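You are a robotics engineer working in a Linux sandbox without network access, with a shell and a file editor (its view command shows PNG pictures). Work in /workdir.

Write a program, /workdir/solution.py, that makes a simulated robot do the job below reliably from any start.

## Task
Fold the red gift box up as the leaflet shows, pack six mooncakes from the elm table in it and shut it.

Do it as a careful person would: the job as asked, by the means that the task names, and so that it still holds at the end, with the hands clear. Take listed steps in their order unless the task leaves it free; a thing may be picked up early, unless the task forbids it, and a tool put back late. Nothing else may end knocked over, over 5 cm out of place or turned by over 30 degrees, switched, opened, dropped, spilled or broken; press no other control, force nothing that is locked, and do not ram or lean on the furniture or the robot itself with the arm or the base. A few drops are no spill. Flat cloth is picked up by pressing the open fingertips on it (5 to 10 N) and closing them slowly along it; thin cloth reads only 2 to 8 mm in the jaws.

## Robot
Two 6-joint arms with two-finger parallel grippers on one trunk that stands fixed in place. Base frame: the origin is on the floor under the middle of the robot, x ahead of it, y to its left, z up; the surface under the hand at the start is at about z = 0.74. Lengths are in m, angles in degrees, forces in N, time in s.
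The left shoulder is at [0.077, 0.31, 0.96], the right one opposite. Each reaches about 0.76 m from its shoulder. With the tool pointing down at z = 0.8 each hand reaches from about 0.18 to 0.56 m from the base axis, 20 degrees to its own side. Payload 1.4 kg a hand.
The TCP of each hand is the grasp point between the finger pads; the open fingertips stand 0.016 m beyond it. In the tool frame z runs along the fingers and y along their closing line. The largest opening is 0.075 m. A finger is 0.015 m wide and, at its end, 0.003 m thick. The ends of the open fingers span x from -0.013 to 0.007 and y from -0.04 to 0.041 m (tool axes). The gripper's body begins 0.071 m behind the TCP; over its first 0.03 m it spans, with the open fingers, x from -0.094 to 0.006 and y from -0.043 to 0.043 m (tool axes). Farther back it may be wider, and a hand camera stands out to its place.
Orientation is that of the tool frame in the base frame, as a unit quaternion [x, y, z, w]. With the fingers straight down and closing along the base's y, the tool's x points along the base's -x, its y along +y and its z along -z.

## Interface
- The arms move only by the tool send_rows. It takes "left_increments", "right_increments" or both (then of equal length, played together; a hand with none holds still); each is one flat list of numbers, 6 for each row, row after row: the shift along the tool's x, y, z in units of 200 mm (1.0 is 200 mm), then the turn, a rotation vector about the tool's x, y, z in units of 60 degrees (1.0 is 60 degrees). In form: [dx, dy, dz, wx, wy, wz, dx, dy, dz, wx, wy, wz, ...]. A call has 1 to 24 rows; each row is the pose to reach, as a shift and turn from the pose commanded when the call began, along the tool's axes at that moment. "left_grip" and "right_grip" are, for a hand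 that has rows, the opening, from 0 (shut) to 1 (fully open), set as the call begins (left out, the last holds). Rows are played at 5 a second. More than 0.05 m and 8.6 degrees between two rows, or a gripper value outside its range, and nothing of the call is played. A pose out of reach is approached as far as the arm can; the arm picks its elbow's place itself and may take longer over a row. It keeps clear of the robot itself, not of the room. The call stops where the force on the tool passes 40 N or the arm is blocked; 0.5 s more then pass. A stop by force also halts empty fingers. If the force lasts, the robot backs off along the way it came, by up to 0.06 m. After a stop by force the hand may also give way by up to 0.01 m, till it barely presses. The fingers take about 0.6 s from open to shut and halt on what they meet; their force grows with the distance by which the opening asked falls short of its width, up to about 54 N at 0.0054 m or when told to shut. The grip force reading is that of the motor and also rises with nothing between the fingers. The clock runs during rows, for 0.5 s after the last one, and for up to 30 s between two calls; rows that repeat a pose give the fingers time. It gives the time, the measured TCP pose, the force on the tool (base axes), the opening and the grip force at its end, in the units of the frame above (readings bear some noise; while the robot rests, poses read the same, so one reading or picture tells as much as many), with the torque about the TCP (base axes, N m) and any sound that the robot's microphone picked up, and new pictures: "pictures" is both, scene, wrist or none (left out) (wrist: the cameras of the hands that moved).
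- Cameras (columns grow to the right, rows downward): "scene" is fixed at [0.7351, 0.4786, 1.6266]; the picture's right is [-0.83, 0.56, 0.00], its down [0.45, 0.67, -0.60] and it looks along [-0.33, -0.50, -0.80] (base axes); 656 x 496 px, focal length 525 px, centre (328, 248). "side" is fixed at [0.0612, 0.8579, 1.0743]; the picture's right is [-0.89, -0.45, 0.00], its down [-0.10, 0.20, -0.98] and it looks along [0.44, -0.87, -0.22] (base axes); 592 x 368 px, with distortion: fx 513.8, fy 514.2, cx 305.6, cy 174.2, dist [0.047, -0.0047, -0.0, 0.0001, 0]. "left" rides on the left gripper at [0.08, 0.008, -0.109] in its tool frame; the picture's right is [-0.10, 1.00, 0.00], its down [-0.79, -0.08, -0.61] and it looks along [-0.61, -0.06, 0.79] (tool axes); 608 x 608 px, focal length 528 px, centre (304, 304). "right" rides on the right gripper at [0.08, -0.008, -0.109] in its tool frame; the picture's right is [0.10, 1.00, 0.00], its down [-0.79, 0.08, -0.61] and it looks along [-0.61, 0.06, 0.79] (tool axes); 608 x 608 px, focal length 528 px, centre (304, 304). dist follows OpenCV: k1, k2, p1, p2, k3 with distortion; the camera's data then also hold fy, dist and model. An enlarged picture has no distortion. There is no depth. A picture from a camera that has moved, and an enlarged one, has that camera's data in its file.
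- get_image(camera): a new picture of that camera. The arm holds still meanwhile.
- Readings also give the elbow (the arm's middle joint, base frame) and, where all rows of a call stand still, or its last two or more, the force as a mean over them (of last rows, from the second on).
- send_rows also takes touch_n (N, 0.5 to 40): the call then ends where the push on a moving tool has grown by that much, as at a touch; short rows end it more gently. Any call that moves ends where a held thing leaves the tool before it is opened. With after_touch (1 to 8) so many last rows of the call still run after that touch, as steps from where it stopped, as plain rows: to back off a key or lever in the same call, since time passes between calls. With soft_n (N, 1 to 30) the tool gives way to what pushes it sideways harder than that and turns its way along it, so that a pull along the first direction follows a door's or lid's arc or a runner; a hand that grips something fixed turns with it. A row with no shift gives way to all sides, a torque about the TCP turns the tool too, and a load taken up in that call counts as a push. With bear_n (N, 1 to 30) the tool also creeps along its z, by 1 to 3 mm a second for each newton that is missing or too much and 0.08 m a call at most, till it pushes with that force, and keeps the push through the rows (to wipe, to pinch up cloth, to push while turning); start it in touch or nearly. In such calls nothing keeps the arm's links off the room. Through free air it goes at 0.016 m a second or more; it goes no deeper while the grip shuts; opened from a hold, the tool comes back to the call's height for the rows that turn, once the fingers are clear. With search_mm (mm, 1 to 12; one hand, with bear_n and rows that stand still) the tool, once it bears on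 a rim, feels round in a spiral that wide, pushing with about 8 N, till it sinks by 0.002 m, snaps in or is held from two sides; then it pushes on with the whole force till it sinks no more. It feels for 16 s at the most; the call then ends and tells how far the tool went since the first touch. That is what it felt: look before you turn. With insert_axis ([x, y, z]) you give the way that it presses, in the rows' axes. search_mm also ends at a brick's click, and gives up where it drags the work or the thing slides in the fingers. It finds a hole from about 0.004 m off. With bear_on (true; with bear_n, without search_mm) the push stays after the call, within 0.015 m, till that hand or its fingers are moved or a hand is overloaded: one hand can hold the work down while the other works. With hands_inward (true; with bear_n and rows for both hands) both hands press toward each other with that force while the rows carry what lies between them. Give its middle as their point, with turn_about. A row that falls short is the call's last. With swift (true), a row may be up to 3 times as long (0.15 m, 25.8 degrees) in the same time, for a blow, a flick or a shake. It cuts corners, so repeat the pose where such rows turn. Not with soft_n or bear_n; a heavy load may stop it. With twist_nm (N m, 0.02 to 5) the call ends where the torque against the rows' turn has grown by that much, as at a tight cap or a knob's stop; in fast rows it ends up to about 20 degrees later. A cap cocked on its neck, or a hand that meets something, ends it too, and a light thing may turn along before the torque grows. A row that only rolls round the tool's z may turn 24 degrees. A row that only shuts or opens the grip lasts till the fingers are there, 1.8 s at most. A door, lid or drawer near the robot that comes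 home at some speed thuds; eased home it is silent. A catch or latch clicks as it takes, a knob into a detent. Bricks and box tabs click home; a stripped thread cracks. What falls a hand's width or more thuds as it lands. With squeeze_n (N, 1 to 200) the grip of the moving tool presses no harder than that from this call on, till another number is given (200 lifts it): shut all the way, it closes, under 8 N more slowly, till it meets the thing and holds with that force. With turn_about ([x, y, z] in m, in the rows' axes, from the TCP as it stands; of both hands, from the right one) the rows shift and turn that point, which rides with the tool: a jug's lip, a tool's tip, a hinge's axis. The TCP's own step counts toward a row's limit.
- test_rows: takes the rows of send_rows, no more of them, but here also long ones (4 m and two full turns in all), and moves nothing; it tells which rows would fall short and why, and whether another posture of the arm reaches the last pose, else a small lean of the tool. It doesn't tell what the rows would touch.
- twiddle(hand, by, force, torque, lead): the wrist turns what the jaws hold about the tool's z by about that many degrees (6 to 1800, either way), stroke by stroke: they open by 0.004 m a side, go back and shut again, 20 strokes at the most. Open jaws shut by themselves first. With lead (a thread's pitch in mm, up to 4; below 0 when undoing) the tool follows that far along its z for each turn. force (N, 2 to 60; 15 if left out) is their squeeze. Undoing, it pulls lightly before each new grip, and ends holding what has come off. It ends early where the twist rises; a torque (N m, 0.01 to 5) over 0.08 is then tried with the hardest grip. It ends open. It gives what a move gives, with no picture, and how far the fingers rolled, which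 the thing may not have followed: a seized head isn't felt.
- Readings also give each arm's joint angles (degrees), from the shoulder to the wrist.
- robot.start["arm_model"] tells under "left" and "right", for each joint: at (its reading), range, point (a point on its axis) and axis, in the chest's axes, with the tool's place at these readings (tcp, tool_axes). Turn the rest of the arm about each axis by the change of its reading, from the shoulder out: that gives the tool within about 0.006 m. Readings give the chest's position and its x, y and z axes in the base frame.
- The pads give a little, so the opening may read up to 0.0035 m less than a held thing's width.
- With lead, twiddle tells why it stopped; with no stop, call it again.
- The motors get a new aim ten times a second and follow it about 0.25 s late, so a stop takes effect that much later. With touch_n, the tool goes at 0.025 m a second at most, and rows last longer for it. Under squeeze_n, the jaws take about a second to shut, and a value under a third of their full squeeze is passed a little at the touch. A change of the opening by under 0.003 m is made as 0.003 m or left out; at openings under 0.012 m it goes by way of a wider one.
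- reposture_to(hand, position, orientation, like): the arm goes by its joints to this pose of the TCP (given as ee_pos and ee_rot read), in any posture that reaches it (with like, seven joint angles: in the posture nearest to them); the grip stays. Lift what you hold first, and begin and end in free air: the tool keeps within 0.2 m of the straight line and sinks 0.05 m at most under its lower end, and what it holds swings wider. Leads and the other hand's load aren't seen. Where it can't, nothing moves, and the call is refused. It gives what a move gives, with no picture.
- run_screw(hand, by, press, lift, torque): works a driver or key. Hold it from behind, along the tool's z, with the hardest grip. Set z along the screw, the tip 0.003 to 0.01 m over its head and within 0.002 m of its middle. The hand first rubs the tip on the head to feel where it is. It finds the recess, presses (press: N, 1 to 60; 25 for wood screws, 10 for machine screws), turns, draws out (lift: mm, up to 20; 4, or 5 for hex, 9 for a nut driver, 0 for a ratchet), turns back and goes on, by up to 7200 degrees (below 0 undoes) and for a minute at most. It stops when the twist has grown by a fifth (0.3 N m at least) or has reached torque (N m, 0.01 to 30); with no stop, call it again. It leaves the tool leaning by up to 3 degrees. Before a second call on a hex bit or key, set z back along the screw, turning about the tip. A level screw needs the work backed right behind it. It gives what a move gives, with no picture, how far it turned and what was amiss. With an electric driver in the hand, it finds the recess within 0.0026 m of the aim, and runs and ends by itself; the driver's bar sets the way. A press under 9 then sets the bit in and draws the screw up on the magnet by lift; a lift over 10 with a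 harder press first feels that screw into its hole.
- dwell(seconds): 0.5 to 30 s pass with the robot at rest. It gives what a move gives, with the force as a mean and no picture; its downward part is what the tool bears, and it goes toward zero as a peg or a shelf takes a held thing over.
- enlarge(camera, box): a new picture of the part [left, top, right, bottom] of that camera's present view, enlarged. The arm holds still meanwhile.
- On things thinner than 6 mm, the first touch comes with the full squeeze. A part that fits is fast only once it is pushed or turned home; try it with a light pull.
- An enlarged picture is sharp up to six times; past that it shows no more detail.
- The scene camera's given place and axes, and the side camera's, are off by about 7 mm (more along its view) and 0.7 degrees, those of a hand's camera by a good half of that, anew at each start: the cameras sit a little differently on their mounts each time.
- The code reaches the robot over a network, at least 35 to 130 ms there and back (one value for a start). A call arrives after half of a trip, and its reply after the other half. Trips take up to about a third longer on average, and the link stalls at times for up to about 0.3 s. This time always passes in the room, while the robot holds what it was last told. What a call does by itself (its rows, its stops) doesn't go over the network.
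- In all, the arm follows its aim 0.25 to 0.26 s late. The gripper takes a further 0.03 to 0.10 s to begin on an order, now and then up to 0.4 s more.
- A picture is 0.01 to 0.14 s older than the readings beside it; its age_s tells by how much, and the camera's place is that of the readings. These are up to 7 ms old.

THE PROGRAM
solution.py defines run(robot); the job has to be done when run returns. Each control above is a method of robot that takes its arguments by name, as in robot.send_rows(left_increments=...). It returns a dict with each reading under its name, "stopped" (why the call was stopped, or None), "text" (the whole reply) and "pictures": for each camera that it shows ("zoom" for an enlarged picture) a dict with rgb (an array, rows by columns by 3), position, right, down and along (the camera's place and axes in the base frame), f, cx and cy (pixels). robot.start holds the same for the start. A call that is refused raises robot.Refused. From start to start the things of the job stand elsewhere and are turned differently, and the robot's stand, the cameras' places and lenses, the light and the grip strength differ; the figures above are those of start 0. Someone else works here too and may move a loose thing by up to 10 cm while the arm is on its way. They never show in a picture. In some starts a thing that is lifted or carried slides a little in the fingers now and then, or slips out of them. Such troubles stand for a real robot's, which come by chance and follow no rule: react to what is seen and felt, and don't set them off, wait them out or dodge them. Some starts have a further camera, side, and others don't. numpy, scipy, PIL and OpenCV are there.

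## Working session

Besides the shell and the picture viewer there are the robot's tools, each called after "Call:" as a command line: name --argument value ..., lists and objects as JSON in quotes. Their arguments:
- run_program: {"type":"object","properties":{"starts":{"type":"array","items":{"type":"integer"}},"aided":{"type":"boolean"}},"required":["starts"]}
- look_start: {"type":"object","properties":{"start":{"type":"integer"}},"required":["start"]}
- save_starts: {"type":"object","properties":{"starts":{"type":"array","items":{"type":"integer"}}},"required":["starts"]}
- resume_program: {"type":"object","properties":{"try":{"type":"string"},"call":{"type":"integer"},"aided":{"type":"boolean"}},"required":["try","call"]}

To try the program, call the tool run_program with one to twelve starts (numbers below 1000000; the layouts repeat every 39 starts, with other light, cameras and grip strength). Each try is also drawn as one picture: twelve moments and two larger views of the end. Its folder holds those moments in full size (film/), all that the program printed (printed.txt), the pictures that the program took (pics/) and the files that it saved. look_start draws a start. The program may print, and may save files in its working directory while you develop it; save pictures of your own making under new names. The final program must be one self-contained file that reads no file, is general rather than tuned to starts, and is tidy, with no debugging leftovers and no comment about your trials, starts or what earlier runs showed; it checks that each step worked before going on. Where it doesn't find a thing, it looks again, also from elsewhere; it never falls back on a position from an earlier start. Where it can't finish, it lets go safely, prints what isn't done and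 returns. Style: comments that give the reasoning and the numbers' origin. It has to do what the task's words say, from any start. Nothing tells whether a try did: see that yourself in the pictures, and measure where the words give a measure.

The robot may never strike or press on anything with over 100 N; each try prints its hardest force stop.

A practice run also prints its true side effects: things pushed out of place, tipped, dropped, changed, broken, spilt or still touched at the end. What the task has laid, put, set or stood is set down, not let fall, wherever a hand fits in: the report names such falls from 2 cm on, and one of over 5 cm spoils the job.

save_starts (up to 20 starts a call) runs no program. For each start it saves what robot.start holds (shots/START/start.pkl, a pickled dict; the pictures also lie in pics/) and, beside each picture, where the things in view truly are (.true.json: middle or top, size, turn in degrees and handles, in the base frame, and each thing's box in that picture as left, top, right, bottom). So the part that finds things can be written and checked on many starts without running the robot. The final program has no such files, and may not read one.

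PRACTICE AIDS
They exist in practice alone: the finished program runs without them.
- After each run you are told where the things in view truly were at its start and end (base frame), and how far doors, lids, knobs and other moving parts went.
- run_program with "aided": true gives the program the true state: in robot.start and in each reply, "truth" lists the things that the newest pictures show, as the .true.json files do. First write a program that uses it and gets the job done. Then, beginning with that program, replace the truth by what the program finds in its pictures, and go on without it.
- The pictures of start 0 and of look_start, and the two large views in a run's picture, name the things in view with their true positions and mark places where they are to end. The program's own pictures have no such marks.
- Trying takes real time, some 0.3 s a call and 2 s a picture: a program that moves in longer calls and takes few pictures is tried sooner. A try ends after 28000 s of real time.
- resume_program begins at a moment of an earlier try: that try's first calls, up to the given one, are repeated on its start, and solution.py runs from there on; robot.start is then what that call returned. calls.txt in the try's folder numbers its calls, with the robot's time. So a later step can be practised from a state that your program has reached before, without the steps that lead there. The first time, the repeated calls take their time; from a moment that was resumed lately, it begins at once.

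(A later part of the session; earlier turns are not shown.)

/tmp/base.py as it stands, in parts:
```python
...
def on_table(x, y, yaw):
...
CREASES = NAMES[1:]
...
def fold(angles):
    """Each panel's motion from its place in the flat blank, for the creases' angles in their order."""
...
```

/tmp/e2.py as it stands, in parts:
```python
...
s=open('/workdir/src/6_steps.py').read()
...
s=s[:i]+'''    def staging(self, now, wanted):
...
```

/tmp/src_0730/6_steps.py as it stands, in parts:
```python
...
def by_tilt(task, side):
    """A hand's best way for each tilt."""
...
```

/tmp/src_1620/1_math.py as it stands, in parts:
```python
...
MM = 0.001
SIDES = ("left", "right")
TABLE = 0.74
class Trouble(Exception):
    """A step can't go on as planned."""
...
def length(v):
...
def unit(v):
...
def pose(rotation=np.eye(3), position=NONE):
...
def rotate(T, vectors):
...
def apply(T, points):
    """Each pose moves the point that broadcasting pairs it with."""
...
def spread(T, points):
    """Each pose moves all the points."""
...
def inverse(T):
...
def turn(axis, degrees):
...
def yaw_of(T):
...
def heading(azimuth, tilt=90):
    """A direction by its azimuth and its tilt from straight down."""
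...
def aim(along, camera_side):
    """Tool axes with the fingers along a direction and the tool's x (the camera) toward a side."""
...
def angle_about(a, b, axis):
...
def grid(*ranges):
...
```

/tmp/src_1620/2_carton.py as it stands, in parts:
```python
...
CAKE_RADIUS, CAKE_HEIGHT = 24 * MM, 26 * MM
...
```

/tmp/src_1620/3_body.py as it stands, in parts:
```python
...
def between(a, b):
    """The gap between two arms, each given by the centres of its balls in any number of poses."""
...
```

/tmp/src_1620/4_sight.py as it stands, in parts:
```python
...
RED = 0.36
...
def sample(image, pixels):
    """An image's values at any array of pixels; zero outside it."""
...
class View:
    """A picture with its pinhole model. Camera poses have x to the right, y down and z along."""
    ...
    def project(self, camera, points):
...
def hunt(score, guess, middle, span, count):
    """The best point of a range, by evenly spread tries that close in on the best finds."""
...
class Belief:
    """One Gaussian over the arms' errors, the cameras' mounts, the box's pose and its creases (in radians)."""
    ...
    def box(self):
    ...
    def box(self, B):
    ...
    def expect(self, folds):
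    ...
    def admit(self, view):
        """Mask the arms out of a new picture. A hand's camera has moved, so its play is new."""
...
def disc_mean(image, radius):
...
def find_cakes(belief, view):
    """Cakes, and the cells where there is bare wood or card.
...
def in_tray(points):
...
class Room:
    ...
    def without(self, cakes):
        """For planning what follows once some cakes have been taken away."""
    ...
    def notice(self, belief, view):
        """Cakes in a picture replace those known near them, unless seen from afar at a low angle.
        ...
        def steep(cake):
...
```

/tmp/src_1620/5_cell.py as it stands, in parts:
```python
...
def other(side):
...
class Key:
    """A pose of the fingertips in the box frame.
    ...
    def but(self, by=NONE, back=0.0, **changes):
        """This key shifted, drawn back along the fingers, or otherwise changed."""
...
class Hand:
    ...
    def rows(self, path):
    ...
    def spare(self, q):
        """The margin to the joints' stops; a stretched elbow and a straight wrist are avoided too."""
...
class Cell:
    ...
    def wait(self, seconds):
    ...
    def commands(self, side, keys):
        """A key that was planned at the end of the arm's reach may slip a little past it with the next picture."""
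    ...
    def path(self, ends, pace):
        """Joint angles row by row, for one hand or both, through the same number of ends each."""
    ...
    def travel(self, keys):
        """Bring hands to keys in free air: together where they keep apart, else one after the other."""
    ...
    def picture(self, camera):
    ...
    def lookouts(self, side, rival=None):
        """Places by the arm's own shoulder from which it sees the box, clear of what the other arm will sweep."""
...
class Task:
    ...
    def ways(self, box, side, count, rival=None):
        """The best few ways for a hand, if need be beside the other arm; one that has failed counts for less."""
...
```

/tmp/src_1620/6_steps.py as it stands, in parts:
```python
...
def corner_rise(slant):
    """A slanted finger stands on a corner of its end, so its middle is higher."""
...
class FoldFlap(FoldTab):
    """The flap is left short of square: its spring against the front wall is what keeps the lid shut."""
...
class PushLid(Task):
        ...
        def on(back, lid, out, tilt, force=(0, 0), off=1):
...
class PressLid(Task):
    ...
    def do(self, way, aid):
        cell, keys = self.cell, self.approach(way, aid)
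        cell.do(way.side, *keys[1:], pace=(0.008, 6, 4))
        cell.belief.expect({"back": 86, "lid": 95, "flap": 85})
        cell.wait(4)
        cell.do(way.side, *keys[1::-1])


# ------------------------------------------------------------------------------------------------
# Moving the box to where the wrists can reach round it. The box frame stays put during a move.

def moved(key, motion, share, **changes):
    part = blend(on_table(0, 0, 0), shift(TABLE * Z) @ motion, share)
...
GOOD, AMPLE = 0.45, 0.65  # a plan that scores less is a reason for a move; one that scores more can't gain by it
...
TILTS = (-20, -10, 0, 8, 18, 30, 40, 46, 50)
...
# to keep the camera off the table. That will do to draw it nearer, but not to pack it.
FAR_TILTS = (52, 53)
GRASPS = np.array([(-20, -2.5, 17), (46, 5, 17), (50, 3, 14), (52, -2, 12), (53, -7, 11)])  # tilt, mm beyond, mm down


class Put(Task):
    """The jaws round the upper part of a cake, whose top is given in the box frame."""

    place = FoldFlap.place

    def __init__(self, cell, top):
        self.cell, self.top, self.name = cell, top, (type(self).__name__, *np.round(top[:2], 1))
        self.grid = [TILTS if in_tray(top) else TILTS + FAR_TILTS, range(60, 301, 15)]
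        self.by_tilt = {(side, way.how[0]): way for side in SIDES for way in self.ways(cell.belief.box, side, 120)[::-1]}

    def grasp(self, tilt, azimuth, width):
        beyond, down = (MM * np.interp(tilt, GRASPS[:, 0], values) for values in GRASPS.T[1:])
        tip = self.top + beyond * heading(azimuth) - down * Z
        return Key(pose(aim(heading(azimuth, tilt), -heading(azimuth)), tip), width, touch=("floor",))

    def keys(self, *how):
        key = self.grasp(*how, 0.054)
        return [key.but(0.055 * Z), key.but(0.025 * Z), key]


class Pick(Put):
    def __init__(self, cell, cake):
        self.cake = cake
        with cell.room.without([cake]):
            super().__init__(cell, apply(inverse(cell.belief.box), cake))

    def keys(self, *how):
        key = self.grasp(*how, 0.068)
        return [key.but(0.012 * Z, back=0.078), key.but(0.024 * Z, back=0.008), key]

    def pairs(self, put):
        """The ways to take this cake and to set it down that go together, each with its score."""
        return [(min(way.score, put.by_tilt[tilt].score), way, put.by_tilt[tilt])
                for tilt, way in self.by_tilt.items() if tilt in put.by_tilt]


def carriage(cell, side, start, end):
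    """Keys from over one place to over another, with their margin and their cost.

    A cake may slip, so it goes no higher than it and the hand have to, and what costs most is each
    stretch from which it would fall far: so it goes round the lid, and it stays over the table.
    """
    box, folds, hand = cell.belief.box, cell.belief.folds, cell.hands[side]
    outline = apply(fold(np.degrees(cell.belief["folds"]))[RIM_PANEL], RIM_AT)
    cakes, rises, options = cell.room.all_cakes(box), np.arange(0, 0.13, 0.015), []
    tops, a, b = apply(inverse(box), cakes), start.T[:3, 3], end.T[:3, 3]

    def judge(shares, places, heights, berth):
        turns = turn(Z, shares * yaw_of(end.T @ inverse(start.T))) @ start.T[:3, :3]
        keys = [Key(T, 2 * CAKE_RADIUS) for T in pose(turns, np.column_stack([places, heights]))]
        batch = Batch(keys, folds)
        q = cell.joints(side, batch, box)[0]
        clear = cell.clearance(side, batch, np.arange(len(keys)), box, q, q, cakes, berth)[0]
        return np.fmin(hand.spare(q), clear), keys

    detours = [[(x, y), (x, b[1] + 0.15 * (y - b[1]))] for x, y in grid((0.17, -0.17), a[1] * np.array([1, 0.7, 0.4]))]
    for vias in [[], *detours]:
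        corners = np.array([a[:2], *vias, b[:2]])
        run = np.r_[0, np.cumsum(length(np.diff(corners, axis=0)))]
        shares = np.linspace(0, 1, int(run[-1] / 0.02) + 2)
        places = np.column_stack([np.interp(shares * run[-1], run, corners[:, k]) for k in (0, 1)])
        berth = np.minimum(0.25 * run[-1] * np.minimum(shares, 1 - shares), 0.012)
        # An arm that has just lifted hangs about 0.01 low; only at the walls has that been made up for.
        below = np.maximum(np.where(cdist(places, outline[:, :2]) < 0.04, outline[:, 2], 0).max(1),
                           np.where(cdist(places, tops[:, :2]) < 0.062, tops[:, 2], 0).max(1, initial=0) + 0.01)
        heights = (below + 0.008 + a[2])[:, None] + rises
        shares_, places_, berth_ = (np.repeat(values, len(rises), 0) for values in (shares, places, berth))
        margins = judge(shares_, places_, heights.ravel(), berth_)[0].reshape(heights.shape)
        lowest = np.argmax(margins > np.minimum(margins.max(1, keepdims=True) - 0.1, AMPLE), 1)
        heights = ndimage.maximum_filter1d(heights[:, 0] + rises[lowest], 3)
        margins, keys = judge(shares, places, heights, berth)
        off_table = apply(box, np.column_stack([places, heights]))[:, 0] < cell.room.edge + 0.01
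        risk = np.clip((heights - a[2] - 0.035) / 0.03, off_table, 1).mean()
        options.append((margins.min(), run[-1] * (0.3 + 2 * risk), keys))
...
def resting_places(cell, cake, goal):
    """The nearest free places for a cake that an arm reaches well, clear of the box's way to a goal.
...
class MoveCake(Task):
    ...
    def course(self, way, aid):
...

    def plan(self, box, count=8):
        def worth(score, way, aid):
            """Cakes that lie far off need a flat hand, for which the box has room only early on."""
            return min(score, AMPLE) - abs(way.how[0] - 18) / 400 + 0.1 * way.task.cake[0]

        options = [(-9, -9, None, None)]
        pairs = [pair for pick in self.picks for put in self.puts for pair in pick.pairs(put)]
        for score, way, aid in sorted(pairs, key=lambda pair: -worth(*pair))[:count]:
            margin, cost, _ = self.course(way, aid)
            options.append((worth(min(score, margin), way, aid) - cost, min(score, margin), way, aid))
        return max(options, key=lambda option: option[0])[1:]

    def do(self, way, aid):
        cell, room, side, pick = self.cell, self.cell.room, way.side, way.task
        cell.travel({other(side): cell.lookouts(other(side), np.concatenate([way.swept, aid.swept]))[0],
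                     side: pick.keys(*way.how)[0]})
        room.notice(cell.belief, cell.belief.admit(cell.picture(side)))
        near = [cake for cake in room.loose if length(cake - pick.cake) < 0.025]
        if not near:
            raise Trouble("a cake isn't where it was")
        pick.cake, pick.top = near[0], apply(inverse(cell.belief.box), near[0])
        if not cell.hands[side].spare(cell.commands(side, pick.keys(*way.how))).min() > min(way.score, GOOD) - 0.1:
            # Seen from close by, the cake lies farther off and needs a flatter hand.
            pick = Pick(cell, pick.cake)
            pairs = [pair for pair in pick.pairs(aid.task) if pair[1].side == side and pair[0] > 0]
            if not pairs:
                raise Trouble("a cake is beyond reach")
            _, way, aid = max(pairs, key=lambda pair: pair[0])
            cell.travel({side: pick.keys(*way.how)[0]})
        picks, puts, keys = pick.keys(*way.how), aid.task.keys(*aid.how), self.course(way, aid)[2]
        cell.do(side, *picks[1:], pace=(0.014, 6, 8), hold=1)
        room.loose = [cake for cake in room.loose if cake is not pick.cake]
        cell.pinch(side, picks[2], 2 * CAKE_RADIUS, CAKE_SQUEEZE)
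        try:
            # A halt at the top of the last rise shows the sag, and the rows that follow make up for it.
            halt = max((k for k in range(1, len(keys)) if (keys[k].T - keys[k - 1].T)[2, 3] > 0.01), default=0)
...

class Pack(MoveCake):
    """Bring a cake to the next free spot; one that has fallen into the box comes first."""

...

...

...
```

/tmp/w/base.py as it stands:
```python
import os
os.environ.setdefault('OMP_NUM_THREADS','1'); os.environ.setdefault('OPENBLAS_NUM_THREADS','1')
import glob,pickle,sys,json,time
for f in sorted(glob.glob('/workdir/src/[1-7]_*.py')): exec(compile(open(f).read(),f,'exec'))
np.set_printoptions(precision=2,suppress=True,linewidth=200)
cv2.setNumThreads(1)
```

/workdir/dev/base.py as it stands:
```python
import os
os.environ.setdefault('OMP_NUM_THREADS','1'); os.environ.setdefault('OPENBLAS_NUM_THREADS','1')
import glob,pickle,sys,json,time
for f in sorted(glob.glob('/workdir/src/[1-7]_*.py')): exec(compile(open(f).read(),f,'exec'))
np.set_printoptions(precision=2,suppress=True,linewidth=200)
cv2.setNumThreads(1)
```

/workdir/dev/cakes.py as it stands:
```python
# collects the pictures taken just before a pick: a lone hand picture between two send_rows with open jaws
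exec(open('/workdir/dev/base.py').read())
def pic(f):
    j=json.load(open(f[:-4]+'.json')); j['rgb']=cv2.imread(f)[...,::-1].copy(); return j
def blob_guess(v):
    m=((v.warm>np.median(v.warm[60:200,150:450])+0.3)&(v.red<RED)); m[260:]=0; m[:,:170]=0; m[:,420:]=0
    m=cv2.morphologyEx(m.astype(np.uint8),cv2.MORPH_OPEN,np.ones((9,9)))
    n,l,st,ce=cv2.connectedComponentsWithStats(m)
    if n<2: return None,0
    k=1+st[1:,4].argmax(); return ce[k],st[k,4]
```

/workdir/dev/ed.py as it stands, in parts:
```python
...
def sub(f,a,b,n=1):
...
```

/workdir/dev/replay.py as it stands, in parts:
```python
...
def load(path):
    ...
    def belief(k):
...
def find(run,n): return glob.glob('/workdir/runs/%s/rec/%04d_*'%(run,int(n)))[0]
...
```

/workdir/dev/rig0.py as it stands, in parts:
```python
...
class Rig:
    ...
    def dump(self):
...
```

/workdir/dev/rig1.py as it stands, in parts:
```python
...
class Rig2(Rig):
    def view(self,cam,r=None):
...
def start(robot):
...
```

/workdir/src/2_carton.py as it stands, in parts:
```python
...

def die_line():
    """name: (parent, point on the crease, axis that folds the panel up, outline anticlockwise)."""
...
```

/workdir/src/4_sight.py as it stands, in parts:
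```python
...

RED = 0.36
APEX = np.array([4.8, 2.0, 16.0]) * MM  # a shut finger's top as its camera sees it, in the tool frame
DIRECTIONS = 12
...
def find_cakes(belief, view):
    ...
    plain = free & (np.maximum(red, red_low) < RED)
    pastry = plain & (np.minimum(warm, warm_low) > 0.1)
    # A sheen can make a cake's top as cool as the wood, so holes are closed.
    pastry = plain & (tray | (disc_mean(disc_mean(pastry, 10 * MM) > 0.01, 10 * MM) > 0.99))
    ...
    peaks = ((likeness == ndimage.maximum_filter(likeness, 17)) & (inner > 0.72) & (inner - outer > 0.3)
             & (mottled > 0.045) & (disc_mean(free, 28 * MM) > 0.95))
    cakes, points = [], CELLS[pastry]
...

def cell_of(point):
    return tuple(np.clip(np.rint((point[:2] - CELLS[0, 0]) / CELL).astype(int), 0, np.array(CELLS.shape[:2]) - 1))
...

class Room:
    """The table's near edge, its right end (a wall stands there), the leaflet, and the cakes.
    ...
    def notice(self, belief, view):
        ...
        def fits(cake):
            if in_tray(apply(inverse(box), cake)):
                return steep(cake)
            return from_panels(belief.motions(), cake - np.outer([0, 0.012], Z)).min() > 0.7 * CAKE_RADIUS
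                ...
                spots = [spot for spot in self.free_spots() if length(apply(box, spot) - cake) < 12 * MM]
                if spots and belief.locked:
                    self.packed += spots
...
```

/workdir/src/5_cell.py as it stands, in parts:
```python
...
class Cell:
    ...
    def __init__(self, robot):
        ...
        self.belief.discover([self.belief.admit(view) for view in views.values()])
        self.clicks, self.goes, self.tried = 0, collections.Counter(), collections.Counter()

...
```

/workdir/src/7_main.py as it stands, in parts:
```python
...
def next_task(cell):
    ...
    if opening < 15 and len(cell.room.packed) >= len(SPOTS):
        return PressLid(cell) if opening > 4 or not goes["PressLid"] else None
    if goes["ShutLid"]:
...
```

View /workdir/view/a.png

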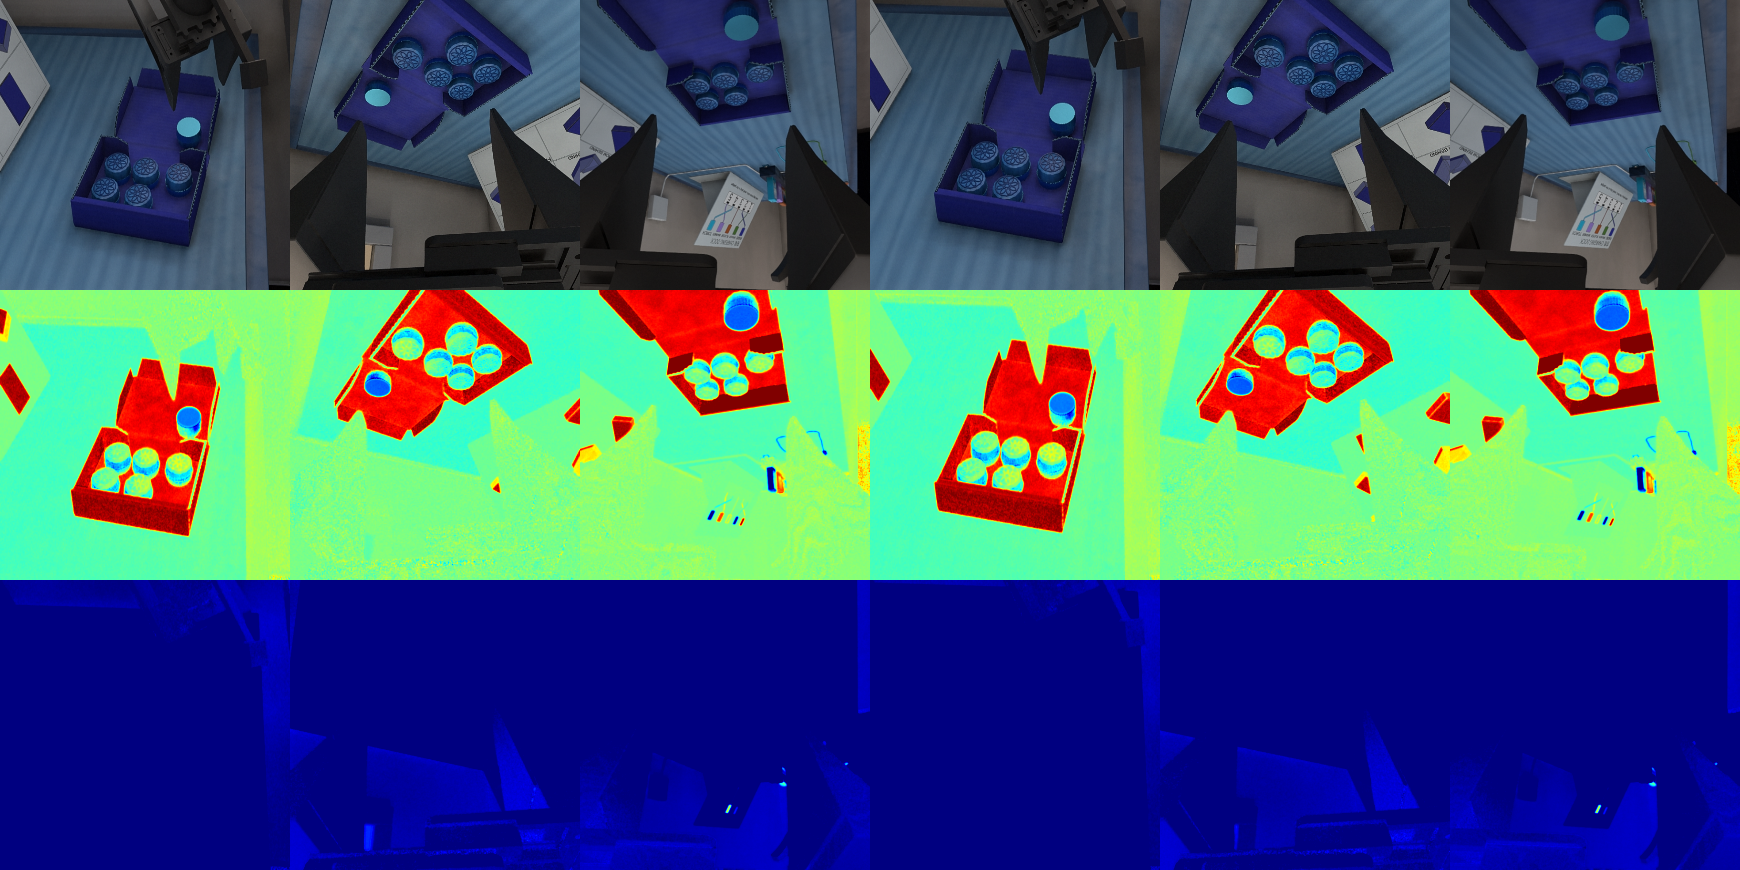

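```bash
cd /workdir; cat dev/ed.py; cat > /tmp/e.py <<'E'
import sys; sys.path.insert(0,'/workdir/dev'); from ed import *
sub(4,'''def cell_of(point):''','''def cake_skin(spacing=5.2 * MM):
    """Evenly spread points on a cake, about its middle: place, normal, and redness over the wood's."""
    face = grid(*[np.arange(-4, 5) * spacing] * 2, (-CAKE_HEIGHT / 2, CAKE_HEIGHT / 2))
    face = face[length(face[:, :2]) < CAKE_RADIUS - 2 * MM]
    azimuths, heights = grid(np.arange(0, 360, 12), np.arange(-2, 3) * spacing).T
    outward = rotate(turn(Z, azimuths), X)
    points = np.vstack([face, (CAKE_RADIUS - MM) * outward + np.outer(heights, Z)])
    # The lower two fifths are the gold cup, and the top is browner than the side.
    redness = np.interp(points[:, 2] / MM, [-5, 0, 9, 13], [-0.5, -0.25, -0.15, 0.05])
    return points, np.vstack([np.outer(np.sign(face[:, 2]), Z), outward]), redness


SKIN, SKIN_NORMALS, SKIN_REDNESS = cake_skin()


def attitude(belief, view, cake):
    """How a cake near a place lies: upright, on its edge or upside down. Gives its place and where its top faces."""
    camera = belief.camera(view)[0]
    wood = (view.red < 0.05) & (view.warm > 0.25) & (view.free > 0)
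    warm, red = (image - (np.median(image[wood]) if wood.sum() > 500 else usual)
                 for image, usual in ((view.warm, 0.55), (view.red, -0.05)))
    pastry = np.float32((view.red < RED) & ((warm > 0.15) | (red < -0.25)))

    def score(lean, tries, _=None):
        T = pose(turn(Z, tries[:, 2]) @ turn(Y, lean), np.insert(tries[:, :2], 2, TABLE + middle_height(lean), 1))
        points = spread(T, SKIN)
        shown = np.maximum((rotate(T[:, None], SKIN_NORMALS) * unit(camera[:3, 3] - points)).sum(-1), 0)
        pixels = view.project(camera, points)
        misfit = np.minimum(abs(np.maximum(sample(red, pixels), -0.5) - SKIN_REDNESS) / 0.25, 2)
        return (shown * (sample(pastry, pixels) * (1.6 - misfit) - 0.6)).sum(1)

    guess, finds = np.array([*cake[:2], 0]), []
    for lean in (0, 90, 180):
        best = hunt(functools.partial(score, lean), guess, guess, [0.02, 0.02, 180 * (lean == 90)], 600)
        finds.append((score(lean, best[None])[0], np.append(best[:2], cake[2]), heading(best[2], 180 - lean)))
    attitude.scores = [find[0] for find in finds]
    return max(finds, key=lambda find: find[0])[1:]


def cell_of(point):''')
sub(2,'''def die_line():''','''def middle_height(lean):
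    """Of a cake that touches the table and leans by so much."""
    return abs(heading(0, lean)) @ [CAKE_RADIUS, 0, CAKE_HEIGHT / 2]


def die_line():''')
E
python3 /tmp/e.py; cat > /tmp/t.py <<'E'
exec(open('/workdir/dev/cakes.py').read())
import re
b=Belief(); rows=[]
def test(f):
    v=View(pic(f),{},'x'); c,a=blob_guess(v)
    if c is None: return None
    ray=v.given[:3,:3]@np.r_[(c-v.centre)/v.f,1]; p=v.given[:3,3]+ray*(TABLE+.013-v.given[2,3])/ray[2]
    t=time.time(); at,up=attitude(b,v,np.r_[p[:2],TABLE+.026]); return np.array(attitude.scores),up,a,(at-p)[:2]*1000,time.time()-t
for k in (497,511,523,536,546,556,567,577,587): print(k,*test('/workdir/runs/130_start203/pics/%d_right.png'%k))
# pre-pick pictures: hand pictures followed by send_rows with the jaws closing; found by the blob's size
for d in sorted(glob.glob('/workdir/runs/130_start*')+glob.glob('/workdir/runs/128_start*')):
    al=sorted(glob.glob(d+'/pics/*.png')); names=[os.path.basename(f) for f in al]; num=[int(n.split('_')[0]) for n in names]
    for i,f in enumerate(al[1:-1],1):
        if num[i]>330 and num[i]-num[i-1]>1 and num[i+1]-num[i]>1 and 'zoom' in names[i-3] and 'scene' not in f and 'zoom' not in f and not('203' in d and num[i]>515):
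            v=View(pic(f),{},'x')
            if (v.red>RED).mean()>0.25: continue
            r=test(f)
            if r and 5000<r[2]<20000: rows.append((r[0][0]-r[0][1:].max(),f[14:],r[0],r[2],r[3]))
rows.sort(key=lambda r:r[0]); print(len(rows))
for r in rows[:14]: print('%.1f'%r[0],*r[1:])
print(np.percentile([r[0] for r in rows],[10,25,50,90]), np.percentile([r[2][0] for r in rows],[10,25,50,90]))
E
python3 /tmp/t.py
```

```text
import glob
def sub(f,a,b,n=1):
    f=glob.glob('/workdir/src/%s*'%f)[0] if len(str(f))==1 else f
    s=open(f).read(); assert s.count(a)==n,(f,s.count(a),a); open(f,'w').write(s.replace(a,b))
def between(f,a,b,new):
    "replace from the start of a up to (not including) b"
    f=glob.glob('/workdir/src/%s*'%f)[0] if len(str(f))==1 else f
    s=open(f).read(); assert s.count(a)==1,(f,s.count(a),a); i=s.index(a); j=s.index(b,i+1) if b else len(s); open(f,'w').write(s[:i]+new+s[j:])
497 [ 24.1   -6.56 -16.84] [0. 0. 1.] 8096 [19.37 -2.56] 0.15307927131652832
511 [ 34.93  10.91 -26.82] [0. 0. 1.] 11588 [2.32 1.33] 0.1508934497833252
523 [-13.42   6.71  -6.65] [ 0.32 -0.95 -0.  ] 842 [-15.02  -7.69] 0.15412116050720215
536 [ 15.34  23.34 -17.22] [-0.25 -0.97 -0.  ] 11142 [-4.44 -0.01] 0.16733455657958984
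546 [-8.85 28.67 -3.18] [ 0.39 -0.92 -0.  ] 7805 [-4.78 -2.14] 0.1617414951324463
556 [-7.46 29.12 -4.62] [ 0.32 -0.95 -0.  ] 8066 [-2.6  -6.45] 0.15941095352172852
567 [-11.04  42.04  28.69] [ 0.63 -0.78 -0.  ] 10963 [-6.14  2.43] 0.1576077938079834
577 [-6.3  34.8  14.69] [-0.23 -0.97 -0.  ] 10043 [-5.39  4.24] 0.16043591499328613
587 [11.13 27.34 -6.76] [-0.78 -0.62 -0.  ] 10434 [-6.71 -7.57] 0.15855813026428223
130
-71.4 128_start151/pics/476_left.png [-21.59  43.08  49.78] 5619 [  1.32 -11.67]
10.2 130_start206/pics/452_left.png [  9.22  -1.01 -11.81] 6557 [ -0.69 -16.92]
11.3 130_start205/pics/504_left.png [  5.53  -5.75 -19.41] 5564 [ -1.67 -16.45]
14.3 128_start154/pics/438_left.png [ 11.77  -2.53 -23.27] 5735 [ 4.64 16.07]
15.2 128_start147/pics/447_left.png [ 15.59   0.38 -13.43] 6013 [ -5.46 -15.56]
15.3 130_start205/pics/489_left.png [ 30.85  15.55 -30.38] 10993 [ 2.89 -1.68]
15.8 128_start145/pics/463_left.png [ 10.28  -5.52 -23.35] 5225 [ -4.49 -19.1 ]
16.6 130_start201/pics/489_left.png [  9.89  -6.68 -26.54] 5494 [ 3.04 15.77]
16.9 130_start208/pics/442_left.png [ 10.14  -6.72 -25.15] 5336 [ -3.69 -14.97]
17.3 128_start149/pics/465_left.png [ 12.55  -4.77 -25.51] 5356 [ 3.07 15.97]
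18.3 130_start202/pics/468_left.png [ 34.81  16.52 -30.06] 10131 [ 1.45 -1.5 ]
19.1 128_start152/pics/468_left.png [ 14.83  -4.25 -19.  ] 5581 [ -8.42 -14.67]
19.5 128_start148/pics/432_left.png [ 14.48  -5.   -27.68] 5128 [ 2.62 15.36]
20.0 130_start202/pics/483_left.png [ 15.51  -4.49 -22.14] 5258 [ -5.29 -15.82]
[19.95 24.22 27.26 33.78] [22.22 31.95 36.08 42.76]
```

```bash
cd /workdir; P=runs/128_start151/pics; z=($(ls $P/*_zoom.png)); n=${#z[@]}; ls $P/*.png | xargs -n1 basename | awk -F_ '$1>445 && $1<495' | tr '\n' ' '; python3 dev/sheet.py view/a.png 4 360 $P/476_left.png ${z[$((n-8))]} ${z[$((n-7))]} ${z[$((n-3))]}; grep -A8 "^c2@402" runs/128_start151/out.txt | cut -c1-150
```

```text
446_zoom.png 447_left.png 448_right.png 451_left.png 459_zoom.png 460_left.png 461_right.png 463_left.png 472_zoom.png 473_left.png 474_right.png 476_left.png 481_left.png 486_zoom.png 487_left.png 488_right.png 490_right.png c2@402 0.81 left (8, 195) (8, 60) [334. 313.]->[488.  78.] [real 1046 cpu 47]
   call 407 stopped in row 5 (left hand): the held thing left the tool; the commanded pose is now the measured one  
  TROUBLE@408 what was held has left the jaws in ['do:2546', 'do:1241', 'both:1238']
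  look@414 t=796 v3 1.2s B(0.427,0.064,171) fr89 ri82 in97 ba11 li12 fl70 sN89 sF89 feN90 feF90 beN87 beF87 wN89 wF89 | err(4,3,-0.6)   cakes 5+1
c2@414 0.77 left (30, 270) (30, 240) [347. 300.]->[488.  78.] [real 1075 cpu 52]
   call 419 stopped in row 10 (left hand): the held thing left the tool; the commanded pose is now the measured one  
  TROUBLE@420 what was held has left the jaws in ['do:2546', 'do:1241', 'both:1238']
  look@426 t=828 v3 1.3s B(0.427,0.064,171) fr89 ri82 in97 ba11 li12 fl70 sN89 sF89 feN90 feF90 beN87 beF87 wN89 wF89 | err(4,3,-0.6)   cakes 5+1
c2@426 0.89 left (30, 105) (30, 120) [449. 186.]->[488.  78.] [real 1106 cpu 56]
```

View /workdir/view/a.png

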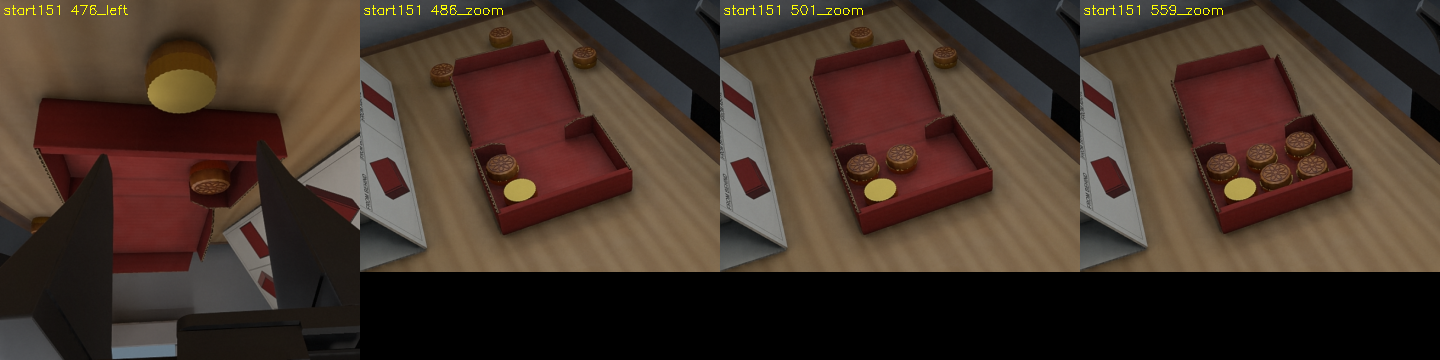

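```bash
cd /workdir; cat > /tmp/e.py <<'E'
import sys; sys.path.insert(0,'/workdir/dev'); from ed import *
between(6,'''class Put(Task):''','''def carriage(''','''class Put(Task):
    """The jaws round the upper part of a cake, whose top is given in the box frame."""

    place = FoldFlap.place

    def __init__(self, cell, top, tilts=(), azimuths=range(60, 301, 15)):
        self.cell, self.top, self.name = cell, top, (type(self).__name__, *np.round(top[:2], 1))
        self.grid = [tilts or (TILTS if in_tray(top) else TILTS + FAR_TILTS), azimuths]
        self.by_tilt = {(side, way.how[0]): way for side in SIDES for way in self.ways(cell.belief.box, side, 120)[::-1]}

    def grasp(self, tilt, azimuth, width):
        beyond, down = (MM * np.interp(tilt, GRASPS[:, 0], values) for values in GRASPS.T[1:])
        tip = self.top + beyond * heading(azimuth) - down * Z
        return Key(pose(aim(heading(azimuth, tilt), -heading(azimuth)), tip), width,
                   touch=("floor", "back", "lid") if on_open_lid(self.top) else ("floor",))

    def keys(self, tilt, azimuth, lean=0):
        key = self.grasp(tilt, azimuth, 0.054).but((middle_height(lean) - CAKE_HEIGHT / 2) * Z)
        return [key.but(0.055 * Z), key.but(0.025 * Z), key]


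class Pick(Put):
    up = Z  # where the cake's top faces

    def __init__(self, cell, cake, *hows):
        self.cake = cake
        with cell.room.without([cake]):
            super().__init__(cell, apply(inverse(cell.belief.box), cake), *hows)

    def keys(self, *how):
        # On its edge a cake is widest 11 mm higher up; the fingertips still have to pass that.
        key = self.grasp(*how, 0.068).but(0.006 * length(self.up[:2]) * Z)
        return [key.but(0.012 * Z, back=0.078), key.but(0.024 * Z, back=0.008), key]

    def pairs(self, put):
        """The ways to take this cake and to set it down that go together, each with its score."""
        return [(min(way.score, put.by_tilt[tilt].score), way, put.by_tilt[tilt])
                for tilt, way in self.by_tilt.items() if tilt in put.by_tilt]


class PickFallen(Pick):
    def __init__(self, cell, cake, up, *azimuths):
        self.up = up
        super().__init__(cell, cake, TURNING_TILTS, *azimuths)

    def pairs(self, put):
        """Any two tilts go together; the cake is set down with the lean that they leave it."""
        pairs, up = [], rotate(inverse(self.cell.belief.box), self.up)
        for way, aid in itertools.product(self.by_tilt.values(), put.by_tilt.values()):
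            lean = np.degrees(np.arctan2(-up @ heading(way.how[1]), up[2])) + aid.how[0] - way.how[0]
            if way.side == aid.side:
                pairs.append((min(way.score, aid.score), way, aid._replace(how=(*aid.how, abs((lean + 180) % 360 - 180)))))
        return pairs


''')
sub(6,'''FAR_TILTS = (52, 53)
''','''FAR_TILTS = (52, 53)
TURNING_TILTS = (-35, -22, 0, 20, 40, 50)
''')
sub(6,'''    tops, a, b = apply(inverse(box), cakes), start.T[:3, 3], end.T[:3, 3]

    def judge(shares, places, heights, berth):
        turns = turn(Z, shares * yaw_of(end.T @ inverse(start.T))) @ start.T[:3, :3]
''','''    tops, a, b = apply(inverse(box), cakes), start.T[:3, 3], end.T[:3, 3]
    swing = angle_about(start.T[:3, 1], end.T[:3, 1], Z)
    nod = angle_about(turn(Z, swing) @ start.T[:3, 2], end.T[:3, 2], end.T[:3, 1])
    hang = a[2] + 0.015 * (abs(nod) > 1)  # of the cake below the fingertips; more as it is turned over

    def judge(shares, places, heights, berth):
        turns = turn(Z, shares * swing) @ start.T[:3, :3] @ turn(Y, shares * nod)
''')
sub(6,'heights = (below + 0.008 + a[2])[:, None] + rises','heights = (below + 0.008 + hang)[:, None] + rises')
between(6,'''    def plan(self, box, count=8):
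        def worth(''','''        if not cell.hands[side].spare(cell.commands(side, pick.keys(*way.how))).min()''','''    def worth(self, score, way, aid):
        """Cakes that lie far off need a flat hand, for which the box has room only early on."""
        return min(score, AMPLE) - abs(way.how[0] - 18) / 400 + 0.1 * way.task.cake[0]

    def plan(self, box, count=8):
        options = [(-9, -9, None, None)]
        pairs = [pair for pick in self.picks for put in self.puts for pair in pick.pairs(put)]
        for score, way, aid in sorted(pairs, key=lambda pair: -self.worth(*pair))[:count]:
            margin, cost, _ = self.course(way, aid)
            options.append((self.worth(min(score, margin), way, aid) - cost, min(score, margin), way, aid))
        return max(options, key=lambda option: option[0])[1:]

    def inspect(self, way, aid):
        """Bring the hand over the cake. Gives the cake as now seen, and where its top faces."""
        cell, side, pick = self.cell, way.side, way.task
        cell.travel({other(side): cell.lookouts(other(side), np.concatenate([way.swept, aid.swept]))[0],
                     side: pick.keys(*way.how)[0]})
        view = cell.belief.admit(cell.picture(side))
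        cell.room.notice(cell.belief, view)
        for cake in cell.room.loose:
            if length(cake - pick.cake) < 0.025:
                place, up = attitude(cell.belief, view, cake)
                if up[2] < 0.5:
                    cake[:] = place
                return cake, up
        raise Trouble("a cake isn't where it was")

    def do(self, way, aid):
        cell, side, pick = self.cell, way.side, way.task
        cake, up = self.inspect(way, aid)
        if up[2] < 0.5:
            righting = RightCake(cell, cake, up)
            score, way, aid = righting.plan(cell.belief.box, 16)
            if score < -0.3:
                raise Trouble("a fallen cake is beyond reach")
            return righting.do(way, aid)
        pick.cake, pick.top = cake, apply(inverse(cell.belief.box), cake)
''')
sub(6,'''            cell.travel({side: pick.keys(*way.how)[0]})
        picks, puts, keys''','''            cell.travel({side: pick.keys(*way.how)[0]})
        return self.carry(way, aid)

    def carry(self, way, aid):
        cell, room, side, pick = self.cell, self.cell.room, way.side, way.task
        picks, puts, keys''')
sub(6,'''class Pack(MoveCake):''','''class RightCake(MoveCake):
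    """Turn a fallen cake by setting it down on the table with the hand tilted otherwise.

    It tips onto its base from a lean of up to 62 degrees, which is atan(radius / half its height).
    No wrist turns an upside-down cake that far, so that one goes onto its edge first.
    """

    def __init__(self, cell, cake, up):
        super().__init__(cell, [], [])
        back = inverse(cell.belief.box)
        # On its edge, a cake is taken across its rim, from its top's side or from its base's.
        facing = angle_about(X, rotate(back, up), Z)
        sides = [()] if up[2] < -0.5 else [([facing],), ([facing + 180],)]
        self.picks = [PickFallen(cell, cake, up, *azimuths) for azimuths in sides]
        with cell.room.without([cake]):
            self.puts = [Put(cell, place, TURNING_TILTS) for place in resting_places(cell, cake, cell.belief.box)]

    def worth(self, score, way, aid):
        lean = aid.how[2]
        return min(score, AMPLE) - np.interp(lean, [20, 45, 60, 100, 110, 120, 180], [0, 0.1, 0.6, 0.7, 0.8, 1.3, 1.4])

    def do(self, way, aid):
        pick = way.task
        cake, up = self.inspect(way, aid)
        if up @ pick.up < 0.9:
            raise Trouble("a cake doesn't lie as it did")
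        pick.cake, pick.top = cake, apply(inverse(self.cell.belief.box), cake)
        self.carry(way, aid)


class Pack(MoveCake):''')
sub(6,'''        cell.belief.expect({"back": 86, "lid": 95, "flap": 85})
        cell.wait(4)
        cell.do(way.side, *keys[1::-1])
''','''        cell.belief.expect({"back": 86, "lid": 95, "flap": 85})
        cell.wait(4)
        height = cell.tip(way.side)[2, 3] - corner_rise(way.how[0])[None][0]
        cell.do(way.side, *keys[1::-1])
        # Pressed home, the lid is level with the walls' tops at 0.042 or a little below them.
        if height > 0.047:
            raise Trouble("something keeps the lid from shutting")
        cell.pressed = True
'''.replace("corner_rise(way.how[0])[None][0]","corner_rise(way.how[0])"))
sub(5,'''        self.clicks, self.goes, self.tried = 0, collections.Counter(), collections.Counter()''','''        self.clicks, self.pressed, self.goes, self.tried = 0, False, collections.Counter(), collections.Counter()''')
sub(7,'''not goes["PressLid"] else None''','''not cell.pressed else None''')
sub(4,'''class Room:''','''def on_open_lid(point):
    return abs(point[0]) < 85 * MM and 72 * MM <= point[1] < 240 * MM


class Room:''')
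sub(4,'''            if in_tray(apply(inverse(box), cake)):
                return steep(cake)''','''            if in_tray(apply(inverse(box), cake)) or belief.locked and on_open_lid(apply(inverse(box), cake)):
                return steep(cake)''')
sub(4,'''    pastry = plain & (np.minimum(warm, warm_low) > 0.1)
''','''    pastry = plain & ((np.minimum(warm, warm_low) > 0.1) | (red < GOLD))
''')
sub(4,'''             & (mottled > 0.045) & (disc''','''             & ((mottled > 0.045) | (disc_mean(red < GOLD, 16 * MM) > 0.8)) & (disc''')
sub(4,'''RED = 0.36
''','''RED, GOLD = 0.36, -0.4
''')
sub(4,'''                if spots and belief.locked:''','''                if spots and belief.locked and attitude(belief, view, cake)[1][2] > 0.5:''')
E
python3 /tmp/e.py; grep -n -A3 "^def corner_rise" src/6_steps.py; cat > /tmp/t.py <<'E'
exec(open('/workdir/dev/replay.py').read().split("if __name__")[0])
import re
# attitude of packed cakes in the looks, and whether notice finds the fallen ones
for run,n in (('127_start136',487),('128_start151',426)):
    d,views,b0,b1,room=load(find(run,n))
    for v in views:
        x=b1.x.copy(),b1.P.copy(); b1.admit(v); b1.x,b1.P=x
        print(run,v.raw['name'],[(apply(inverse(b1.box),c)[:2]*1000).round() for c in find_cakes(b1,v)[0]])
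        room.notice(b1,v)
        for c in room.loose: 
            if length(c-b1.box[:3,3])<.2: print('    ',(apply(inverse(b1.box),c)[:2]*1000).round(),attitude(b1,v,c)[1],np.array(attitude.scores))
    print(len(room.loose),len(room.packed))
rows=[]
for f in sorted(glob.glob('/workdir/runs/128_start*/rec/*_look.pkl')):
    if int(f[-13:-9])<390 or '151' in f: continue
    d,views,b0,b1,room=load(f)
    if not str(d['task']).startswith('cake 6'): continue
    b1.locked=True
    for v in views:
        x=b1.x.copy(),b1.P.copy(); b1.admit(v); b1.x,b1.P=x; eye=b1.camera(v)[0][:3,3]
        for c in find_cakes(b1,v)[0]:
            if in_tray(apply(inverse(b1.box),c)) and unit(eye-c)[2]>.55:
                attitude(b1,v,c); s=np.array(attitude.scores); rows.append((s[0]-s[1:].max(),f[14:],v.raw['name'],s))
rows.sort(key=lambda r:r[0]); print(len(rows))
for r in rows[:8]: print('%.1f'%r[0],*r[1:])
print(np.percentile([r[0] for r in rows],[10,25,50,90]))
E
python3 /tmp/t.py
```

```text
17:def corner_rise(slant):
18-    """A slanted finger stands on a corner of its end, so its middle is higher."""
19-    return 4 * MM * abs(np.sin(np.radians(slant)))
20-
127_start136 scene [array([ 50., 147.]), array([56., 36.]), array([-6., 34.]), array([-59.,  36.]), array([-61.,  -2.])]
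127_start136 left [array([ 48., 147.]), array([55., 35.]), array([-8., 35.]), array([ -4., -22.]), array([-59.,  37.]), array([-62., -20.])]
127_start136 right [array([ 50., 132.]), array([-6., 29.]), array([ -3., -28.]), array([-58.,  25.]), array([-63., -25.])]
0 5
128_start151 scene [array([166., 278.]), array([ 40., 419.]), array([  -2., -129.]), array([-96., 333.]), array([-64.,  39.])]
     [  -2. -129.] [ 0.  0. -1.] [-19.69  47.5   54.81]
128_start151 left [array([ 53., 381.]), array([ 38., 422.]), array([  -1., -125.]), array([-69.,  40.])]
     [  -1. -125.] [ 0.  0. -1.] [-14.2   45.2   54.03]
128_start151 right [array([240., -99.]), array([-64.,  27.])]
     [  -1. -125.] [ 0.91 -0.42 -0.  ] [-27.06 -14.25 -27.68]
5 1
92
-9.5 128_start153/rec/0511_look.pkl left [  5.44  14.89 -35.41]
-9.2 128_start153/rec/0511_look.pkl scene [-17.01  -7.8  -23.38]
-8.4 128_start153/rec/0511_look.pkl scene [-17.51  -9.08 -24.58]
-7.8 128_start148/rec/0442_look.pkl left [ 19.43  27.2  -28.27]
-6.3 128_start153/rec/0511_look.pkl right [ 13.47  19.72 -34.11]
-6.2 128_start153/rec/0511_look.pkl right [ 14.41  20.58 -30.75]
-6.2 128_start145/rec/0481_look.pkl left [ 19.99  26.14 -15.38]
-6.1 128_start152/rec/0486_look.pkl left [ 10.76  16.89 -22.09]
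[-5.59 -0.6   9.35 21.69]
```

```bash
cd /workdir; cat > dev/att_data.py <<'E'
# builds /tmp/att.pkl: (tag, lean class, belief x, view raw, cake) for offline tuning of attitude()
exec(open('/workdir/dev/replay.py').read().split("if __name__")[0])
exec(open('/workdir/dev/cakes.py').read().split('\n',2)[2])
class Cam:
    def __init__(s,T,box,m): s.T,s.box,s.m=T,box,m
    def camera(s,v): return s.T,None
    def motions(s): return s.m
def pack(tag,lean,T,box,m,v,c):
    u=v.project(T,c); r=int(v.f*0.075/length(T[:3,3]-c)); x0,y0=np.maximum(u.astype(int)-r,0)
    wood=(v.red<0.05)&(v.warm>0.25)&(v.free>0); sl=np.s_[y0:y0+2*r,x0:x0+2*r]
    return dict(tag=tag,lean=lean,T=T,box=box,m=m,c=c,f=v.f,centre=v.centre-[x0,y0],red=v.red[sl].copy(),warm=v.warm[sl].copy(),bright=v.bright[sl].copy(),free=v.free[sl].copy(),rgb=v.rgb[sl].copy(),wood=(np.median(v.warm[wood]),np.median(v.red[wood])) if wood.sum()>500 else (.55,-.05))
out=[]; far=on_table(5,5,0); flat=far@fold(np.zeros(len(CREASES)))
def lone(f,lean):
    v=View(pic(f),{},'x'); c,a=blob_guess(v)
    if c is None or not(5000<a<20000) and lean==0: return
    ray=v.given[:3,:3]@np.r_[(c-v.centre)/v.f,1]; p=v.given[:3,3]+ray*(TABLE+.013-v.given[2,3])/ray[2]; p=np.r_[p[:2],TABLE+.026]
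    for _ in range(2): p=attitude(Belief(),v,p)[0]
    out.append(pack('table '+f[14:],lean,v.given,far,flat,v,p))
for k in (523,536,546,556,567,577,587): lone('/workdir/runs/130_start203/pics/%d_right.png'%k,90)
lone('/workdir/runs/128_start151/pics/476_left.png',180)
for d in sorted(glob.glob('/workdir/runs/130_start*')+glob.glob('/workdir/runs/128_start*')):
    al=sorted(glob.glob(d+'/pics/*.png')); names=[os.path.basename(f) for f in al]; num=[int(n.split('_')[0]) for n in names]
    for i,f in enumerate(al[1:-1],1):
        if num[i]>330 and num[i]-num[i-1]>1 and num[i+1]-num[i]>1 and 'zoom' in names[i-3] and 'scene' not in f and 'zoom' not in f and not('203' in d and num[i]>515) and '151/pics/476' not in f:
            if (View(pic(f),{},'x').red>RED).mean()<0.25: lone(f,0)
for f in sorted(glob.glob('/workdir/runs/128_start*/rec/*_*.pkl'))+[find('127_start136',487)]:
    if int(os.path.basename(f)[:4])<380 or 'calib' in f: continue
    d,views,b0,b1,room=load(f)
    if not str(d['task']).startswith(('cake 6','cake 3')): continue
    for v in views:
        x=b1.x.copy(),b1.P.copy(); b1.admit(v); b1.x,b1.P=x; T=b1.camera(v)[0]
        for c in find_cakes(b1,v)[0]:
            l=apply(inverse(b1.box),c)
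            if (in_tray(l) or on_open_lid(l)) and unit(T[:3,3]-c)[2]>.55 and 'look' in f:
                lean=180 if l[1]>.1 or '151' in f and l[0]<-.03 and l[1]<0 else 0
                out.append(pack('tray '+f[14:]+' '+v.raw['name'],lean,T,b1.box,b1.motions(),v,c))
pickle.dump(out,open('/tmp/att.pkl','wb')); print(len(out),collections.Counter((o['tag'][:5],o['lean']) for o in out))
E
python3 dev/att_data.py; cat > /tmp/t.py <<'E'
exec(open('/workdir/dev/base.py').read())
D=pickle.load(open('/tmp/att.pkl','rb'))
for kind,lean in (('table',0),('tray',0),('table',180),('tray',180)):
    acc=collections.defaultdict(list)
    for o in D:
        if o['tag'].startswith(kind) and o['lean']==lean:
            T=pose(turn(Y,lean),np.r_[o['c'][:2],TABLE+.013]); P=apply(T,SKIN); sh=(rotate(T,SKIN_NORMALS)*unit(o['T'][:3,3]-P)).sum(1)>.35
            L=apply(inverse(o['T']),P); px=o['f']*L[:,:2]/L[:,2:]+o['centre']
            red=sample(o['red'],px); warm=sample(o['warm'],px)-o['wood'][0]; tex=sample(cv2.GaussianBlur(abs(o['bright']-cv2.GaussianBlur(o['bright'],(0,0),o['f']*.003/L[0,2])),(0,0),o['f']*.003/L[0,2]),px)
            for z in np.unique(SKIN[:,2].round(4)):
                k=sh&(abs(SKIN[:,2]-z)<1e-4)&(red<RED)
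                if k.sum()>2: acc[z].append([np.median(red[k])-o['wood'][1],np.median(warm[k]),np.median(tex[k])])
    print(kind,lean)
    for z in sorted(acc): a=np.array(acc[z]); print('  z %5.1f n %3d red'%(z*1000,len(a)),np.percentile(a[:,0],[10,50,90]),'warm',np.percentile(a[:,1],[10,50,90]),'tex',np.percentile(a[:,2],[10,50,90])*10)
E
python3 /tmp/t.py
```

```text
297 Counter({('tray ', 0): 155, ('table', 0): 129, ('table', 90): 7, ('tray ', 180): 5, ('table', 180): 1})
table 0
  z -10.4 n 119 red [-0.72 -0.53 -0.33] warm [0.65 0.93 1.16] tex [0.61 0.76 0.95]
  z  -5.2 n 120 red [-0.69 -0.49 -0.36] warm [0.71 0.91 1.13] tex [0.65 0.79 1.02]
  z   0.0 n 125 red [-0.34 -0.28 -0.22] warm [0.71 0.79 0.89] tex [0.57 0.66 0.86]
  z   5.2 n 126 red [-0.35 -0.3  -0.24] warm [0.73 0.82 0.91] tex [0.48 0.57 0.74]
  z  10.4 n 126 red [-0.26 -0.12 -0.06] warm [0.44 0.57 0.78] tex [0.75 0.9  1.15]
  z  13.0 n 128 red [-0.    0.04  0.13] warm [0.22 0.45 0.53] tex [1.08 1.28 1.51]
tray 0
  z -10.4 n  98 red [-0.02  0.13  0.37] warm [0.2  0.71 1.4 ] tex [0.6  1.11 1.53]
  z  -5.2 n 155 red [-0.12  0.05  0.18] warm [0.55 1.02 1.49] tex [0.55 1.01 1.6 ]
  z   0.0 n 155 red [-0.25 -0.15 -0.  ] warm [0.68 0.94 1.09] tex [0.62 1.09 1.66]
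  z   5.2 n 155 red [-0.29 -0.19  0.  ] warm [0.53 0.93 1.04] tex [0.61 1.09 1.65]
  z  10.4 n 155 red [-0.29 -0.11  0.11] warm [0.23 0.73 0.99] tex [0.88 1.2  1.66]
  z  13.0 n 155 red [0.01 0.08 0.18] warm [0.18 0.44 0.57] tex [0.84 1.01 1.19]
table 180
  z -13.0 n   1 red [-0.45 -0.45 -0.45] warm [0.39 0.39 0.39] tex [0.44 0.44 0.44]
  z -10.4 n   1 red [-0.83 -0.83 -0.83] warm [1.29 1.29 1.29] tex [0.41 0.41 0.41]
  z  -5.2 n   1 red [-0.8 -0.8 -0.8] warm [1.28 1.28 1.28] tex [0.43 0.43 0.43]
  z   0.0 n   1 red [-0.37 -0.37 -0.37] warm [0.95 0.95 0.95] tex [0.53 0.53 0.53]
  z   5.2 n   1 red [-0.18 -0.18 -0.18] warm [0.61 0.61 0.61] tex [1.03 1.03 1.03]
  z  10.4 n   1 red [-0.06 -0.06 -0.06] warm [0.16 0.16 0.16] tex [0.77 0.77 0.77]
tray 180
  z -13.0 n   5 red [-0.46 -0.44 -0.42] warm [0.23 0.3  0.38] tex [0.31 0.61 1.06]
  z -10.4 n   5 red [-0.46 -0.37 -0.34] warm [0.24 0.3  0.88] tex [0.24 0.67 1.62]
  z  -5.2 n   5 red [-0.46 -0.34 -0.21] warm [0.31 1.25 1.48] tex [0.59 0.67 1.18]
  z   0.0 n   5 red [-0.45 -0.27 -0.17] warm [0.3  1.1  1.45] tex [0.56 0.64 1.67]
  z   5.2 n   5 red [-0.07 -0.05  0.02] warm [0.76 0.99 1.15] tex [0.56 0.62 1.99]
  z  10.4 n   2 red [0.32 0.32 0.32] warm [0.81 0.87 0.92] tex [0.69 1.07 1.44]
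```

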